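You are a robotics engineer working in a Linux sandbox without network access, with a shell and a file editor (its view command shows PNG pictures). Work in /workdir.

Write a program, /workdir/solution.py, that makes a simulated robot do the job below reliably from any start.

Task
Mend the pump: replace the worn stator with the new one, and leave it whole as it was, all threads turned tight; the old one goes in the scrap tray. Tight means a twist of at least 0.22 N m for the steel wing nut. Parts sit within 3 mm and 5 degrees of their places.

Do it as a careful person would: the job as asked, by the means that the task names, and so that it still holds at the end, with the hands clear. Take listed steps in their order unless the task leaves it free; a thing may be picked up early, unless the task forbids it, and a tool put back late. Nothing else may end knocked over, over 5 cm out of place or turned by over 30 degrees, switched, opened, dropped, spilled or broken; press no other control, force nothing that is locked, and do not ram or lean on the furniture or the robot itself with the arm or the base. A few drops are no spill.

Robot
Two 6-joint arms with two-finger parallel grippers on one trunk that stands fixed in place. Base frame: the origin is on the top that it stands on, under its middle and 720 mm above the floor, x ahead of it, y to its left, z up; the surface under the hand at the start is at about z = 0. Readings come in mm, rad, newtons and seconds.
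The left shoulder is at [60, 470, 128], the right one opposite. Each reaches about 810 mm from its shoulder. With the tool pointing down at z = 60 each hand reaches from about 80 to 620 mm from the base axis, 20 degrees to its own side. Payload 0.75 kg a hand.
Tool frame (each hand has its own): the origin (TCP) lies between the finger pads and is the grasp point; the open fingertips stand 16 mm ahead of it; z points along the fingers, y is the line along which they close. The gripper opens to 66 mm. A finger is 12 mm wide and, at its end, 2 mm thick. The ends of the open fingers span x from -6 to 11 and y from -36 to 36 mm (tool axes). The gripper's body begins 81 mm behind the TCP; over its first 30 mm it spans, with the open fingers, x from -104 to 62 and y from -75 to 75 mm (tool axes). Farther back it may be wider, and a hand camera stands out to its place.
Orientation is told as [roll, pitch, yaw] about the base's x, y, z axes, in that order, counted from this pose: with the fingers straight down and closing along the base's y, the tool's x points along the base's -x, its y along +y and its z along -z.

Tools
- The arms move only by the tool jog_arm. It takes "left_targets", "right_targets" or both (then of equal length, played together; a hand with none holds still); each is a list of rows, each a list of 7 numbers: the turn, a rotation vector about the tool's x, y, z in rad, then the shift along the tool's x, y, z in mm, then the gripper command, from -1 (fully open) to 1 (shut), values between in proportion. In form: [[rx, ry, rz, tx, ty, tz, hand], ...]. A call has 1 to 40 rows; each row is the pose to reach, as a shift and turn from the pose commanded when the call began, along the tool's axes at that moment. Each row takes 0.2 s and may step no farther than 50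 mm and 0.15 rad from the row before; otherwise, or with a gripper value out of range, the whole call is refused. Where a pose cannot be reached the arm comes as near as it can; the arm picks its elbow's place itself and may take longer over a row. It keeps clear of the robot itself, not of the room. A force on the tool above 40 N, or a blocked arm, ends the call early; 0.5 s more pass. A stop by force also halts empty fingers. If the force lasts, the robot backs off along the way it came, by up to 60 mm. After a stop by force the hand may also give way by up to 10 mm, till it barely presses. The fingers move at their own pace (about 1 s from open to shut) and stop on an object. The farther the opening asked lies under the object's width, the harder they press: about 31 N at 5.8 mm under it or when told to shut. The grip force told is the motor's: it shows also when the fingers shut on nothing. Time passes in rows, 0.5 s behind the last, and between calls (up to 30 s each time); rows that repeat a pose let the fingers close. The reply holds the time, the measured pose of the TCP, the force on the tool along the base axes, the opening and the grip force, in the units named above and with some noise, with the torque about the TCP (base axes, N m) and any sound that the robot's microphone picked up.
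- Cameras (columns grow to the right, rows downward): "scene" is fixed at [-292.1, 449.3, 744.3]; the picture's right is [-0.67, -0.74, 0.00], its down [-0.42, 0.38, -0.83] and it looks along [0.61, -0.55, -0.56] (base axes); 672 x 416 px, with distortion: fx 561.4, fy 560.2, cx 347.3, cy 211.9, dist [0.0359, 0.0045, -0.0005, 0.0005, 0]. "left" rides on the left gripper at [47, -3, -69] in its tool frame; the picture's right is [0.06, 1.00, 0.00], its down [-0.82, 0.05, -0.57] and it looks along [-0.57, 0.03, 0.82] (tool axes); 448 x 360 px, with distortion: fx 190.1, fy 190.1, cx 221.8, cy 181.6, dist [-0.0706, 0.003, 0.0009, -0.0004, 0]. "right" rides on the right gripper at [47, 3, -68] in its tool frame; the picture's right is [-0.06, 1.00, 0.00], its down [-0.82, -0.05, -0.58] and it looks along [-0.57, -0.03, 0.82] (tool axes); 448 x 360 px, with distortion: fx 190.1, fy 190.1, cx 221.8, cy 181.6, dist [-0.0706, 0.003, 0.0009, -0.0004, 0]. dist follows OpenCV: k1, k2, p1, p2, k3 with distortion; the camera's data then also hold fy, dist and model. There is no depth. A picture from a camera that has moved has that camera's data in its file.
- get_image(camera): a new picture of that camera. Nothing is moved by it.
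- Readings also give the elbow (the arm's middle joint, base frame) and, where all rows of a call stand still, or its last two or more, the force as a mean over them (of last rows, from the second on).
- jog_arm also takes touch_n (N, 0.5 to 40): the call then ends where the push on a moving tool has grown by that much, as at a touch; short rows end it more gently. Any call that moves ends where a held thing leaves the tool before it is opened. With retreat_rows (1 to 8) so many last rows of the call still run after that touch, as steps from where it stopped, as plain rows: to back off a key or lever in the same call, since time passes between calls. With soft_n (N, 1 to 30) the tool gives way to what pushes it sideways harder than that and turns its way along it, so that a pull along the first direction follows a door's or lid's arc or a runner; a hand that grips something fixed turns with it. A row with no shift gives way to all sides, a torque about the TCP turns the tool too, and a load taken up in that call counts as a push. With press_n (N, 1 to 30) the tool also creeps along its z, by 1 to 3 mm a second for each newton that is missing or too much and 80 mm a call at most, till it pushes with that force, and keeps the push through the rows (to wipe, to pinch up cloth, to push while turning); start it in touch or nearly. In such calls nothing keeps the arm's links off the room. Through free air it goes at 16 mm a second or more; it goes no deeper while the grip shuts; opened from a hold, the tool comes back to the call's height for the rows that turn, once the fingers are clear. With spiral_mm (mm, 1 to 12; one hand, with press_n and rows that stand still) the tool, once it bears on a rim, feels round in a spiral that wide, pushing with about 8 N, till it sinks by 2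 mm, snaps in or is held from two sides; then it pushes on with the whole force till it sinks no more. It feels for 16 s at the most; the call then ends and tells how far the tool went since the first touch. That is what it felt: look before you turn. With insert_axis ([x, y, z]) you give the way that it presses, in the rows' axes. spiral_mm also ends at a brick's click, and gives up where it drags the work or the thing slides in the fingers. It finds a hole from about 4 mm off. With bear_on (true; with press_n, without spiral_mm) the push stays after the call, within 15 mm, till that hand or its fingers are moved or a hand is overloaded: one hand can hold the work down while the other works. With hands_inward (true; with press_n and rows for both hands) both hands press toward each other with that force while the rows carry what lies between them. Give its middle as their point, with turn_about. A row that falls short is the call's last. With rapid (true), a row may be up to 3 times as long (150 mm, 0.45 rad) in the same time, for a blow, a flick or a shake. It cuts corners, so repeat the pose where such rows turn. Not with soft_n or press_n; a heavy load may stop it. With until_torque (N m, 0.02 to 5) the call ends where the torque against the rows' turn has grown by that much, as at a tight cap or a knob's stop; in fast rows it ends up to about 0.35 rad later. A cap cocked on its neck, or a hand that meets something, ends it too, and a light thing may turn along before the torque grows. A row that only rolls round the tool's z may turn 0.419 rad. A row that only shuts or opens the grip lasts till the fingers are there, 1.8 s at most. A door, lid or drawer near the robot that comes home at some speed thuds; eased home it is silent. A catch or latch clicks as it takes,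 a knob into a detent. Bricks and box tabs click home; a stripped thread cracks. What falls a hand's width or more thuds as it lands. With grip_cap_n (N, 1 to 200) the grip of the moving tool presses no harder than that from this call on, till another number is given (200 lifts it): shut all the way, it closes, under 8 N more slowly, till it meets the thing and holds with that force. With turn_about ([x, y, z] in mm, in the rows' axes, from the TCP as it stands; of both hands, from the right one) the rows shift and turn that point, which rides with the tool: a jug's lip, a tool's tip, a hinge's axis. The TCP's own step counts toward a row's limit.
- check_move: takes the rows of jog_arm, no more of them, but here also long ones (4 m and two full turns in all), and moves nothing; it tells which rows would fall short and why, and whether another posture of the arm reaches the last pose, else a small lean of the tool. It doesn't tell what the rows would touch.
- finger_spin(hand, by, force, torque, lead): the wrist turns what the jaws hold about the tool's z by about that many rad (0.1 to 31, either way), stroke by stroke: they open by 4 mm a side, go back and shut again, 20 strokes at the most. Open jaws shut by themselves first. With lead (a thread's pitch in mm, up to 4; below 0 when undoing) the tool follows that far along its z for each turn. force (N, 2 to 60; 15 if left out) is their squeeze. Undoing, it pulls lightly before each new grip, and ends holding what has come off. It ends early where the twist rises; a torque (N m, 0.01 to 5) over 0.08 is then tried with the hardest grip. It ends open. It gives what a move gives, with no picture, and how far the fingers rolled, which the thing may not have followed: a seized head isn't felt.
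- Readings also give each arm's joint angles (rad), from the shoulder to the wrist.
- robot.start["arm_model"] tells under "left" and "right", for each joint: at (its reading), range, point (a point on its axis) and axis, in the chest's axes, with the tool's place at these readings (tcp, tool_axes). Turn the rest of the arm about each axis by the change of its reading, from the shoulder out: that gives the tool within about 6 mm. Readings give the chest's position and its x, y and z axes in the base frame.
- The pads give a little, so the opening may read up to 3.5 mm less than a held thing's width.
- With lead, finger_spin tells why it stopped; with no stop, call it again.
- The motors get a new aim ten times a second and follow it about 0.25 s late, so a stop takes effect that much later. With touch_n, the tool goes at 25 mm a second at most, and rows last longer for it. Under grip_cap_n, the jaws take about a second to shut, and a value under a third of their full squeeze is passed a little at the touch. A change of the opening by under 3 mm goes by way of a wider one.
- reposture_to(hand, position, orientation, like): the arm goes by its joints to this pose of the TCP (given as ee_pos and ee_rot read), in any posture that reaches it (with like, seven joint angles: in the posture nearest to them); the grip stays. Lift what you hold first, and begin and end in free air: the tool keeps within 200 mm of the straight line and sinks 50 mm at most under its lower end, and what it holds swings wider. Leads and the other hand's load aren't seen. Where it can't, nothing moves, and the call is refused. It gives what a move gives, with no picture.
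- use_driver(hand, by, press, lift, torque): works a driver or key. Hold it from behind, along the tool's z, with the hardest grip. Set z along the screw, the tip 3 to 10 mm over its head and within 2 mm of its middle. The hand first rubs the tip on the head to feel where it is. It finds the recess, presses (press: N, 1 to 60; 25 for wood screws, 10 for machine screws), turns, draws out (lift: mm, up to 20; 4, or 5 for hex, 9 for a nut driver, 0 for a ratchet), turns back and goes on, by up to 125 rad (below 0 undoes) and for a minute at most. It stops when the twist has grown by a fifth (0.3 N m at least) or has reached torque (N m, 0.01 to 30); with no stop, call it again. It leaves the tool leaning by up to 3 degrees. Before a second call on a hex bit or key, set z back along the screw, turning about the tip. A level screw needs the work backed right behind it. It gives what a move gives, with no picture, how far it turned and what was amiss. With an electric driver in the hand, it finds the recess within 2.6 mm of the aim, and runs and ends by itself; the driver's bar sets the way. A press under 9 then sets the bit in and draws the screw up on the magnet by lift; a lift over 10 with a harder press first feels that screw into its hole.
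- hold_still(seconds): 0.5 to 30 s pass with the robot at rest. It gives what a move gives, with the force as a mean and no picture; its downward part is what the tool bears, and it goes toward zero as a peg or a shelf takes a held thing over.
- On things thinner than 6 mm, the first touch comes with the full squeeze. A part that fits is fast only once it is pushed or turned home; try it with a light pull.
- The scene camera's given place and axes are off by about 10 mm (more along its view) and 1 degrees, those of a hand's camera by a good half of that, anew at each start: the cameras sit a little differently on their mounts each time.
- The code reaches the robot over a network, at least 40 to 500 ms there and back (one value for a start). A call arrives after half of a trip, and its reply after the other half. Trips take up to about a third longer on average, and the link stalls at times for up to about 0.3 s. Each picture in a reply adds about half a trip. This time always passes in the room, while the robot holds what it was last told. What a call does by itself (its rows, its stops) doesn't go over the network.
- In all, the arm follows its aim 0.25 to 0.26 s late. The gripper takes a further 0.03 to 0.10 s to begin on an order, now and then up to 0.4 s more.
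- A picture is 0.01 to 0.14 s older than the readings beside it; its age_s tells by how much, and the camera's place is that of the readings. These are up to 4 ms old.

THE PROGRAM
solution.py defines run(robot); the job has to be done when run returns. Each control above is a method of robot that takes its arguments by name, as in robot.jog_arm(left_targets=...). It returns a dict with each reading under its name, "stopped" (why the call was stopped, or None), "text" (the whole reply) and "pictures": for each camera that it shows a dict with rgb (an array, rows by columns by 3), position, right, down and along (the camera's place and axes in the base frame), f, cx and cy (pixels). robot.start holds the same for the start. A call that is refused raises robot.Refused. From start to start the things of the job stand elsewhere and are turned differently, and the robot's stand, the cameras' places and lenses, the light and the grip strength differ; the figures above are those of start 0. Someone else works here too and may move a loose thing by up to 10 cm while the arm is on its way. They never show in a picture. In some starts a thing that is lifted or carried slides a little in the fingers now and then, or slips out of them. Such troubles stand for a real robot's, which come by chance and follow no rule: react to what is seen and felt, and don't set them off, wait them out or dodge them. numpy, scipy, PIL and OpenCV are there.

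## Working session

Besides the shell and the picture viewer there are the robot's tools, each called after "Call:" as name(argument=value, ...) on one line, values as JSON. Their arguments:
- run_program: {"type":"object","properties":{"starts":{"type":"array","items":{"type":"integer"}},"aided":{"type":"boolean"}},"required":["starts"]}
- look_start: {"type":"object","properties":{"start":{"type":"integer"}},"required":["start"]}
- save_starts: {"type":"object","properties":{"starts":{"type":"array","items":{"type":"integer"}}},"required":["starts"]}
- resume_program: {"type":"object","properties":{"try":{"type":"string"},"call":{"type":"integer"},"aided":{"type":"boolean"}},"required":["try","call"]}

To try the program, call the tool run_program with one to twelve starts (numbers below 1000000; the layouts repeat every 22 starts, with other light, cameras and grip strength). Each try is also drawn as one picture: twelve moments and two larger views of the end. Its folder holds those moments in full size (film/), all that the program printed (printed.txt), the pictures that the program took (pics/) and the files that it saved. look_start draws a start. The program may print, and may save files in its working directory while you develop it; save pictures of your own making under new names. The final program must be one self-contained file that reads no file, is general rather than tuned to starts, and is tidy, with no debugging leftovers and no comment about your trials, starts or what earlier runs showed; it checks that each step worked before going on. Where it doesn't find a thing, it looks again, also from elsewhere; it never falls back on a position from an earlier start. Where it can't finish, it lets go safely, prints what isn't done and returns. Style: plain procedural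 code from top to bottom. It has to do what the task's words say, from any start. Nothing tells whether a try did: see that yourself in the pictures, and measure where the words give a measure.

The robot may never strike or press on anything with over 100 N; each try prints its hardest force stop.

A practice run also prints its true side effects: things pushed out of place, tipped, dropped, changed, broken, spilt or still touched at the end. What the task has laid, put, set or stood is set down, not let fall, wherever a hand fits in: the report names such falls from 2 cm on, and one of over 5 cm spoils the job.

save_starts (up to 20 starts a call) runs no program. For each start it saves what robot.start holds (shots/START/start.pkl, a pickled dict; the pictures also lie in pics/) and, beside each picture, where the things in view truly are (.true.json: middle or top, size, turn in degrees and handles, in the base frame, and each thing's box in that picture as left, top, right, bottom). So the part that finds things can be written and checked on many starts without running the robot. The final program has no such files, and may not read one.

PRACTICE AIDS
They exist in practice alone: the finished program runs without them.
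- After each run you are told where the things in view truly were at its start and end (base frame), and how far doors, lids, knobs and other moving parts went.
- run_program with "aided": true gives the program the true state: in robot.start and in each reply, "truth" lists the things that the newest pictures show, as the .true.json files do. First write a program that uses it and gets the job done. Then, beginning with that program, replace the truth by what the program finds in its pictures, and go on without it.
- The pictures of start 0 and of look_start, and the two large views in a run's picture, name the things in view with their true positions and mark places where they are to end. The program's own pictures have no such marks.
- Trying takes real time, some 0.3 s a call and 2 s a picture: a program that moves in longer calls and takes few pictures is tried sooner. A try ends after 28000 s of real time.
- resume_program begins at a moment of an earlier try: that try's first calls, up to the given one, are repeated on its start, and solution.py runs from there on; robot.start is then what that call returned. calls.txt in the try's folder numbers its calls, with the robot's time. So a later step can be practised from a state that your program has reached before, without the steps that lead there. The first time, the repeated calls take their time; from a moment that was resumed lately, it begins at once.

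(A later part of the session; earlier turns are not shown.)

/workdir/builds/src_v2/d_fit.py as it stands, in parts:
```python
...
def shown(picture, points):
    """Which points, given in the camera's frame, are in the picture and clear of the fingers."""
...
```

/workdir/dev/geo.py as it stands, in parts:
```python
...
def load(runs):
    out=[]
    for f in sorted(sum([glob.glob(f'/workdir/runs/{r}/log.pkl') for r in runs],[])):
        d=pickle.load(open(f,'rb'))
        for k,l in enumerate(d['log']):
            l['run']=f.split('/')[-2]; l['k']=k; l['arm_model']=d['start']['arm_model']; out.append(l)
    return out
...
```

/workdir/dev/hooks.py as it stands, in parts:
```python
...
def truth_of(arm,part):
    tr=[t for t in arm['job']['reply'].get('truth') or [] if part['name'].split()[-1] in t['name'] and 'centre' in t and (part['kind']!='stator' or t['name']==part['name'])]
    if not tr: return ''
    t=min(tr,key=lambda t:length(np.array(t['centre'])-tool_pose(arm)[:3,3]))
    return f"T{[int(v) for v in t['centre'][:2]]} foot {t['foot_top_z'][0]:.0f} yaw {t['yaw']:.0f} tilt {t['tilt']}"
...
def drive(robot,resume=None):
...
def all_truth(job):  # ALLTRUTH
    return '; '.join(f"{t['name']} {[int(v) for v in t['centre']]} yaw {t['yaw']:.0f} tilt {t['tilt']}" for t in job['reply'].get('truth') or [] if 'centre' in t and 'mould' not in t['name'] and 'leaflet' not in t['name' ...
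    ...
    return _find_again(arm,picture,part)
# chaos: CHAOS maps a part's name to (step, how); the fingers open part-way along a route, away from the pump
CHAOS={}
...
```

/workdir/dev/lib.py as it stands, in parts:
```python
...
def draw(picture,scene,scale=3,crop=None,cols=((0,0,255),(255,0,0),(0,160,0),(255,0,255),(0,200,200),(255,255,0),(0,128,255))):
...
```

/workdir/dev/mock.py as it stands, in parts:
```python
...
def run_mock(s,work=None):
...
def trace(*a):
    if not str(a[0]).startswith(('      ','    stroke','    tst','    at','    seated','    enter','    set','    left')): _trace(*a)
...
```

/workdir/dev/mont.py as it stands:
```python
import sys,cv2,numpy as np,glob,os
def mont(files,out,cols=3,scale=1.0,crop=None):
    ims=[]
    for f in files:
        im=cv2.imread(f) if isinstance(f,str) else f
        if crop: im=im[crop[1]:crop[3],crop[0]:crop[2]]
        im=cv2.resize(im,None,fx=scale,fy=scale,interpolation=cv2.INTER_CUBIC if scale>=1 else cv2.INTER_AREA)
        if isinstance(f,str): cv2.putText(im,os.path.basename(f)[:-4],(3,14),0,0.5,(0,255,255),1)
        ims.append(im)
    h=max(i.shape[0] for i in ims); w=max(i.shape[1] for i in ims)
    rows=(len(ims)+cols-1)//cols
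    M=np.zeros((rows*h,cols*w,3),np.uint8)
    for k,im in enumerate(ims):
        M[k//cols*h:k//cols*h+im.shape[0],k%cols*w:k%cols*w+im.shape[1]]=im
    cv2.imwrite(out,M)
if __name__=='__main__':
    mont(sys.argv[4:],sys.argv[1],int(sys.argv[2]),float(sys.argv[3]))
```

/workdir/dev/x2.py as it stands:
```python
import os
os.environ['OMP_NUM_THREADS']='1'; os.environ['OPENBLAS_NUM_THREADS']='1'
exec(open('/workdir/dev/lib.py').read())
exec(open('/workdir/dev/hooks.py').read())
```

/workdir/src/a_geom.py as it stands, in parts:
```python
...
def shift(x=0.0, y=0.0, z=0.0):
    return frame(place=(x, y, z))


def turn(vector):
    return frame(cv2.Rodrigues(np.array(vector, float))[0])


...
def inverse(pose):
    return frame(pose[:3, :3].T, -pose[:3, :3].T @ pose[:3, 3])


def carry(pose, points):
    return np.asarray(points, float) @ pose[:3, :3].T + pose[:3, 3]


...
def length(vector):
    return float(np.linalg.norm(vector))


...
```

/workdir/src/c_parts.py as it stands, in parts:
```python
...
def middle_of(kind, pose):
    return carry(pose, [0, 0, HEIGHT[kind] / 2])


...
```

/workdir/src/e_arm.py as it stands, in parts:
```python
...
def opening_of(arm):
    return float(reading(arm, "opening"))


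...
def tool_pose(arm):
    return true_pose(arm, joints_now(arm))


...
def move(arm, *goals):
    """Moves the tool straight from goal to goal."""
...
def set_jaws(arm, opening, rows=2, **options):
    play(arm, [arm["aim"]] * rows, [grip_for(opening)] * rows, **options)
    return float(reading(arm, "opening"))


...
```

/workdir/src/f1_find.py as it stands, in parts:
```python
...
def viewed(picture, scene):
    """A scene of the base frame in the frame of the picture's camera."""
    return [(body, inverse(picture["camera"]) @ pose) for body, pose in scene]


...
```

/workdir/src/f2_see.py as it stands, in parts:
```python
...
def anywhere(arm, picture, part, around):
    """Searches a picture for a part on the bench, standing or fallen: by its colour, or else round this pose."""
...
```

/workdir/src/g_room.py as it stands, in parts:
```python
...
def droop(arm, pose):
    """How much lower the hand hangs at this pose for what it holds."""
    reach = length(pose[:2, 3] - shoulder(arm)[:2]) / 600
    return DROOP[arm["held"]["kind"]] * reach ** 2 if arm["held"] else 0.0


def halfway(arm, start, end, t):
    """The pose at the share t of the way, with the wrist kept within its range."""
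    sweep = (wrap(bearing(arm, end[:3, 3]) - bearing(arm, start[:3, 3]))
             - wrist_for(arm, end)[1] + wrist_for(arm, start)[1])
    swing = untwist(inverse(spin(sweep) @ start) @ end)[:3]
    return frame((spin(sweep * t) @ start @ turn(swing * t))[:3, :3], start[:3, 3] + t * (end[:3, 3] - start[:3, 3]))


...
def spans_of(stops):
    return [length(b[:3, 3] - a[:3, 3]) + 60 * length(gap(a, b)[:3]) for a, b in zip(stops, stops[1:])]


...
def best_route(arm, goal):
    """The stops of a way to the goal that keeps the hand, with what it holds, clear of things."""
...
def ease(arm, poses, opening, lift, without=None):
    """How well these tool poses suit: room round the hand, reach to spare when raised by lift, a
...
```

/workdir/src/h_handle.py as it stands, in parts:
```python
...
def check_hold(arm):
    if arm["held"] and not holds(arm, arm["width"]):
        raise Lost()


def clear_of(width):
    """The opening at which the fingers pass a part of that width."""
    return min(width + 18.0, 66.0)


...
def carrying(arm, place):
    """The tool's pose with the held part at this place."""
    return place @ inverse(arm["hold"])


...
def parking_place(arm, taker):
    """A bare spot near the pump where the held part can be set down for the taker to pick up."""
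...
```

```bash
cd /workdir; cat > dev/t_any2.py <<'E'
# anywhere() on stored looks: t_any2.py run partkey t0 [state]
import os; os.environ['OPENBLAS_NUM_THREADS']='1'
exec(open('/workdir/dev/lib.py').read())
import time
d='/workdir/runs/'+sys.argv[1]; key=sys.argv[2]; t0=float(sys.argv[3]); true=np.array(eval(sys.argv[4]))
PL=pickle.load(open(d+'/pl.pkl','rb')); job=pickle.load(open(d+'/state_5.pkl','rb')); ims=[]
for k,e in enumerate(PL):
    if e['t']<t0: continue
    job['parts']={n:dict(p,not_at=[]) for n,p in e['parts'].items()}
    arm=dict(job['arms'][e['hand']=='right'],job=job,mount=e['mount'],hold=e['hold'],held=None)
    pic=dict(e['pic']); p=job['parts'][key]; p['where']=None
    vis=shown(pic,carry(inverse(pic['camera']),[[*true,10]]))[0]
    t=time.time(); print(k,e['t'],e['hand'],'in view',vis,'dist %.0f'%length(pic['camera'][:3,3]-[*true,0]),end=' ')
    ok=anywhere(arm,pic,p,shift(*true)@shift(30,-40)); print('      ->',ok,'cpu %.1f'%(time.time()-t))
    if vis and len(ims)<6: ims.append(draw(pic,viewed(pic,[(SHAPES[p['kind']],p['pose'] if ok else shift(*true))]),3,crop=(450,360)))
mont(ims,'/tmp/m.png',3,1.0)
E
python3 dev/t_any2.py 027_start118 new 613 "(142,75)"; cp /tmp/m.png /tmp/m1.png
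```

```text
43 620.2 left in view True dist 351     recognise new stator 9 0.79 [107.6 84.5 25.6] [-19.4 90.5]
      -> True cpu 2.8
44 624.6 left in view False dist 327     recognise new stator 3 0.87 [175.4 61.3 25.8] [160.8 89.1]
      -> True cpu 1.4
45 631.1 left in view True dist 373     recognise new stator 4 0.67 [107.5 87.0 25.4] [-21.9 91.2]
      -> True cpu 1.1
46 635.5 left in view True dist 347     recognise new stator 8 0.78 [107.8 84.7 25.6] [-19.6 90.3]
      -> True cpu 2.7
47 638.5 left in view True dist 334     recognise new stator 8 0.66 [175.6 62.1 25.7] [158.5 88.8]
      -> True cpu 2.7
48 642.5 left in view False dist 388     recognise new stator 5 0.77 [107.0 86.3 25.7] [-20.6 91.3]
      -> True cpu 1.3
49 646.9 left in view True dist 335     recognise new stator 4 0.88 [176.5 61.1 25.7] [161.0 91.4]
      -> True cpu 1.5
50 650.6 left in view True dist 395     recognise new stator 10 0.82 [177.3 61.9 25.6] [161.1 90.8]
      -> True cpu 2.5
51 654.7 left in view False dist 369     recognise new stator 4 0.76 [175.4 62.5 25.8] [160.6 88.9]
      -> True cpu 1.3
52 659.0 left in view True dist 311     recognise new stator 4 0.78 [108.7 87.6 25.6] [-20.5 89.9]
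      -> True cpu 1.6
53 664.1 left in view True dist 426     recognise new stator 5 0.72 [175.7 55.0 25.5] [149.9 86.4]
      -> True cpu 1.4
54 668.6 left in view True dist 395     recognise new stator 5 0.83 [175.3 60.0 25.8] [161.0 91.2]
      -> True cpu 1.4
55 674.8 right in view True dist 424     recognise new stator 2 0.75 [107.4 89.0 25.5] [-18.8 90.3]
      -> True cpu 0.8
56 678.2 right in view True dist 454     recognise new stator 5 0.80 [175.5 62.5 25.9] [159.7 88.6]
      -> True cpu 1.3
57 682.6 right in view True dist 413     recognise new stator 8 0.83 [108.2 88.8 25.6] [-18.9 90.8]
      -> True cpu 2.5
58 686.5 right in view True dist 489     recognise new stator 6 0.51 [155.9 -11.3 26.1] [105.0 89.9]
      -> False cpu 1.7
59 689.9 right in view False dist 515     recognise new stator 5 0.40 [520.5 -410.1 -0.1] [-0.0 0.0]
      -> False cpu 1.5
60 694.4 right in view True dist 499     recognise new stator 9 0.93 [109.3 87.4 26.6] [-12.8 94.9]
      -> True cpu 2.1
61 698.2 right in view False dist 570     recognise new stator 4 0.64 [105.9 79.0 25.8] [-16.1 90.1]
      -> True cpu 1.0
62 701.2 right in view False dist 582     recognise new stator 0 0.00 False False
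      -> False cpu 0.0
63 705.5 right in view False dist 584     recognise new stator 1 0.00 False False
      -> False cpu 0.4
```

```bash
cd /workdir; grep -n "LOST" runs/027_start121/trace.txt | cut -c1-400; python3 dev/t_any2.py 027_start121 "left nut" 886 "(187,18)"; cp /tmp/m.png /tmp/m2.png
```

```text
524:!! LOST left wing nut time 885.80 tool [158.9 54.3 54.5] new stator [278, -51, 80] yaw -113 tilt 0; pump seal ring [277, -49, 122] yaw -90 tilt 0; pump outlet flange [278, -49, 154] yaw -90 tilt 0; steel wing nut [172, 45, 37] yaw -164 tilt 25; steel wing nut [277, -112, 152] yaw 68 tilt 0; worn stator [387, -266, 40] yaw -112 tilt 0; scrap tray [388, -266, 20] yaw -126 tilt 0
62 894.4 left in view True dist 298     recognise left wing nut 29 0.89 [177.7 34.1 7.8] [-55.4 90.1]
      -> True cpu 19.9
63 903.4 left in view True dist 292     recognise left wing nut 28 0.76 [178.0 34.2 8.0] [-53.8 90.0]
      -> True cpu 19.8
64 915.8 left in view True dist 192     recognise left wing nut 16 0.80 [177.6 34.2 7.9] [-54.4 89.7]
      -> True cpu 54.5
65 936.9 left in view True dist 293     recognise left wing nut 28 0.77 [177.3 34.3 7.9] [-54.5 89.8]
      -> True cpu 22.2
66 946.7 left in view True dist 277     recognise left wing nut 25 0.84 [177.6 34.0 8.1] [-54.0 89.7]
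      -> True cpu 23.5
67 959.9 left in view False dist 157     recognise left wing nut 12 0.36 [219.0 48.6 7.8] [-43.5 89.7]
      -> False cpu 70.0
68 986.2 left in view True dist 295     recognise left wing nut 23 0.81 [177.6 34.3 8.0] [-55.2 90.2]
      -> True cpu 16.9
69 994.7 left in view True dist 277     recognise left wing nut 25 0.82 [177.5 33.9 7.9] [-53.5 89.4]
      -> True cpu 22.2
70 1005.8 left in view False dist 319     recognise left wing nut 8 0.58 [335.8 -91.1 -0.0] [0.0 0.1]
      -> False cpu 14.8
71 1014.4 left in view True dist 287     recognise left wing nut 16 0.80 [178.3 34.8 8.1] [-57.7 90.4]
      -> True cpu 19.8
72 1021.5 left in view True dist 328     recognise left wing nut 29 0.85 [177.3 34.8 7.8] [-53.7 90.2]
      -> True cpu 16.7
73 1032.8 left in view False dist 167     recognise left wing nut 17 0.46 [211.4 44.2 8.0] [-30.3 89.9]
      -> False cpu 50.3
74 1055.4 left in view True dist 280     recognise left wing nut 25 0.86 [177.7 34.1 8.1] [-55.5 90.3]
      -> True cpu 21.1
75 1064.6 left in view True dist 277     recognise left wing nut 28 0.78 [177.8 34.1 7.8] [-54.1 89.6]
      -> True cpu 21.9
76 1075.6 left in view True dist 292     recognise left wing nut 17 0.80 [177.8 33.7 7.8] [-54.2 89.7]
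      -> True cpu 16.6
77 1084.5 left in view True dist 283     recognise left wing nut 30 0.83 [177.7 34.0 8.0] [-53.9 89.9]
      -> True cpu 13.0
78 1092.6 left in view True dist 287     recognise left wing nut 19 0.79 [178.0 34.7 8.2] [-56.3 89.8]
      -> True cpu 11.9
79 1099.8 left in view True dist 337     recognise left wing nut 24 0.79 [178.6 34.2 7.8] [-60.5 90.5]
      -> True cpu 7.7
80 1108.0 left in view True dist 333     recognise left wing nut 28 0.83 [179.0 34.6 7.6] [-58.0 90.1]
      -> True cpu 8.4
81 1118.2 right in view True dist 330     recognise left wing nut 27 0.76 [176.5 33.1 8.0] [-54.0 90.0]
      -> True cpu 10.4
82 1133.2 left in view True dist 147     recognise left wing nut 20 0.73 [177.4 33.6 8.1] [-54.4 89.4]
      -> True cpu 51.8
83 1156.1 left in view True dist 287     recognise left wing nut 27 0.84 [177.3 33.6 8.0] [-53.4 90.0]
      -> True cpu 11.2
84 1165.0 left in view True dist 281     recognise left wing nut 26 0.77 [178.1 34.1 7.8] [-53.8 89.9]
      -> True cpu 13.3
85 1175.7 left in view True dist 287     recognise left wing nut 19 0.78 [177.9 33.7 7.9] [-53.8 89.4]
      -> True cpu 13.0
86 1184.0 left in view True dist 283     recognise left wing nut 30 0.86 [177.6 33.9 7.9] [-53.2 89.8]
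Still running in the background as job /tmp/bash_jobs.1000/765dc62a37fc (pid 6113).
```

```bash
cd /workdir; kill -- -$(cat /tmp/bash_jobs.1000/765dc62a37fc/pid) 2>/dev/null; python3 - <<'E'
s=open('/workdir/dev/hooks.py').read()
i=s.index("# chaos:")
s=s[:i]+'''# chaos: CHAOS maps a step to ('lean', height, lean) or ('route', share); the fingers open there
CHAOS={}
_steer=steer
def steer(arm,goal):
    part=arm['held']
    if part and STEP[0] in CHAOS:
        how,*v=CHAOS.pop(STEP[0]); job=arm['job']
        if how=='lean':
            place=parking_place(arm,arm); G=shift(z=v[0])@carrying(arm,place)
            ways=[G@turn(np.array(w)*v[1]) for w in ([0,1,0],[0,-1,0],[1,0,0],[-1,0,0])]
            _steer(arm,ways[int(np.argmax(ease(arm,ways,66.,0)))])
        else:
            stops=best_route(arm,goal); sp=np.cumsum([0]+spans_of(stops)); at=v[0]*sp[-1]; k=int(np.searchsorted(sp,at))-1
            end=halfway(arm,stops[k],stops[k+1],(at-sp[k])/(sp[k+1]-sp[k]))
            move(arm,*[shift(z=5+droop(arm,b))@b for b in stops[1:k+1]+[end]])
        trace('!! CHAOS',part['name'],(tool_pose(arm)@arm['hold'])[:3,3])
        set_jaws(arm,clear_of(arm['width']),rows=6); set_jaws(arm,0,rows=3); trace('   empty opening',opening_of(arm))
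        check_hold(arm)
    return _steer(arm,goal)
_set_down=set_down
def set_down(arm,place):
    part=arm['held']; r=_set_down(arm,place); trace('   after set_down',r,part['name'],part['pose'][:3,3],np.degrees(np.arccos(min(part['pose'][2,2],1))),truth_of(arm,part)); return r
_hunt=hunt
def hunt(job,part):
    _hunt(job,part)
    if part['kind']!='tray': trace('!! FOUND',part['name'],part['where'],middle_of(part['kind'],part['pose']),'tilt',np.degrees(np.arccos(min(part['pose'][2,2],1))),all_truth(job))
'''
open('/workdir/dev/hooks.py','w').write(s)
E
cat > solution.py <<'E'
exec(open('/workdir/dev/x2.py').read())
PLAN={125:{6:('lean',50,.6),1:('lean',80,.5)},126:{5:('lean',50,.6),9:('lean',80,.5)},127:{3:('lean',100,.7),6:('route',.4)},
128:{4:('lean',100,.5),8:('lean',150,0)},129:{2:('lean',200,0),6:('lean',150,.1)},130:{10:('lean',200,0),5:('lean',150,.1)},
131:{7:('lean',200,.1),3:('lean',180,.1)},132:{6:('route',.7)},133:{9:('route',.5),1:('route',.5)},134:{5:('route',.5),7:('route',.5)}}
def run(robot):
    import re
    m=re.search(r'start(\d+)',os.getcwd())
    CHAOS.update(PLAN.get(int(m[1]),{}))
    drive(robot)
E
cd /tmp/mk; cat > /tmp/mk/t.py <<'E'
NOMAIN=1
exec(open('/workdir/dev/mock.py').read())
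CHAOS.update({1:('lean',80,.5),3:('route',.4),5:('lean',150,.1)})
run_mock(7)
E
python3 /tmp/mk/t.py 2>&1 | grep -v "travel\|shut\|grasp" | cut -c1-200
```

```text
=== start 7 pump [277.   0.] new [381. 196.] tray [ 139. -174.]
STEP 1 transfer left wing nut time 6.00
  GRIP True left wing nut left [277.0 62.0 140.0] head -90.00 wrist [1.5 0.5] room 3.98 slack 78.58 lowest 143.35
    parking 129.95 [157.0 108.0 0.0] [-30.0 0.0] wrist [0.9 0.4]
    parking 129.95 [157.0 108.0 0.0] [-30.0 0.0] wrist [0.9 0.4]
!! CHAOS left wing nut [158.1 118.5 87.7]
   empty opening 14.30
  RELEASE left wing nut bench tilt 0.00 lean 0.00 head -95.94 room 27.70 lowest 3.92
   after set_down True left wing nut [157.0 108.0 0.0] 0.00 
STEP 2 transfer right wing nut time 100.20
  GRIP True right wing nut right [277.0 -62.0 140.0] head 90.00 wrist [1.5 -0.5] room 3.98 slack 78.39 lowest 143.35
    parking 127.50 [289.0 -180.0 0.0] [90.0 0.0] wrist [0.9 0.5]
  RELEASE right wing nut bench tilt 0.00 lean 0.00 head 24.06 room 23.93 lowest 3.92
   after set_down True right wing nut [289.0 -180.0 0.0] 0.00 
STEP 3 transfer outlet flange time 194.80
  GRIP True outlet flange right [277.0 0.0 128.0] head 0.00 wrist [1.7 1.1] room 24.69 slack 23.69 lowest 152.69
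    parking 114.89 [421.0 -48.0 0.0] [-30.0 0.0] wrist [1.4 1.4]
!! CHAOS outlet flange [377.6 -90.0 214.2]
   empty opening 31.20
  RELEASE outlet flange bench tilt 0.00 lean 0.00 head -30.00 room 47.52 lowest 24.80
   after set_down True outlet flange [421.0 -48.0 0.0] 0.00 
STEP 4 transfer seal ring time 238.20
  GRIP True seal ring right [277.0 0.0 116.0] head 60.00 wrist [1.6 0.1] room 8.65 slack 34.78 lowest 121.08
    parking 110.56 [133.0 -24.0 0.0] [30.0 0.0] wrist [1.1 -0.2]
  RELEASE seal ring bench tilt 0.00 lean 0.00 head 90.00 room 7.81 lowest 5.64
   after set_down True seal ring [133.0 -24.0 0.0] 0.00 
STEP 5 transfer worn stator time 275.20
  GRIP True worn stator right [277.0 0.0 44.0] head 60.00 wrist [1.3 0.1] room 13.80 slack 65.44 lowest 92.58
    parking 106.37 [277.0 -240.0 0.0] [-30.0 0.0] wrist [0.9 0.3]
!! CHAOS worn stator [273.6 -234.2 159.8]
   empty opening 51.00
  RELEASE worn stator bench tilt 0.00 lean 5.73 head 82.00 room 28.19 lowest 52.65
   after set_down True worn stator [139.0 -174.0 4.0] 0.00 
STEP 6 transfer new stator time 335.00
  GRIP True new stator left [381.0 196.0 0.0] head -45.00 wrist [1.0 0.1] room 86.40 slack 170.45 lowest 48.70
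  RELEASE new stator pump tilt 0.00 lean 5.73 head -60.00 room 14.42 lowest 93.25
STEP 7 transfer seal ring time 386.20
  GRIP True seal ring right [133.0 -24.0 0.0] head 75.00 wrist [1.1 0.1] room 12.10 slack 132.01 lowest 5.30
  RELEASE seal ring pump tilt 0.00 lean 0.00 head 60.00 room 9.15 lowest 121.90
STEP 8 transfer outlet flange time 427.80
  GRIP True outlet flange right [421.0 -48.0 0.0] head -30.00 wrist [1.4 1.4] room 47.52 slack 29.01 lowest 24.70
  RELEASE outlet flange pump tilt 0.00 lean 0.00 head 0.00 room 25.34 lowest 153.34
STEP 9 transfer right wing nut time 469.80
  GRIP True right wing nut right [289.0 -180.0 0.0] head -0.00 wrist [0.9 0.9] room 29.27 slack 215.13 lowest 3.35
STEP 10 transfer left wing nut time 575.40
  GRIP True left wing nut left [157.0 108.0 0.0] head -120.00 wrist [0.9 0.8] room 22.80 slack 210.26 lowest 3.35
STEP 11 tighten_in_turn  time 683.80
  GRIP True left wing nut left [277.0 62.0 140.4] head -51.37 wrist [1.5 -0.2] room 3.75 slack 78.35 lowest 143.75
  GRIP True right wing nut right [277.0 -62.0 140.4] head 72.52 wrist [1.5 -0.2] room 3.80 slack 78.15 lowest 143.75
  GRIP True left wing nut left [277.0 62.0 140.4] head -51.37 wrist [1.5 -0.2] room 3.75 slack 78.35 lowest 143.75
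   cpu 44.07
total 762.8000000000017 434
```

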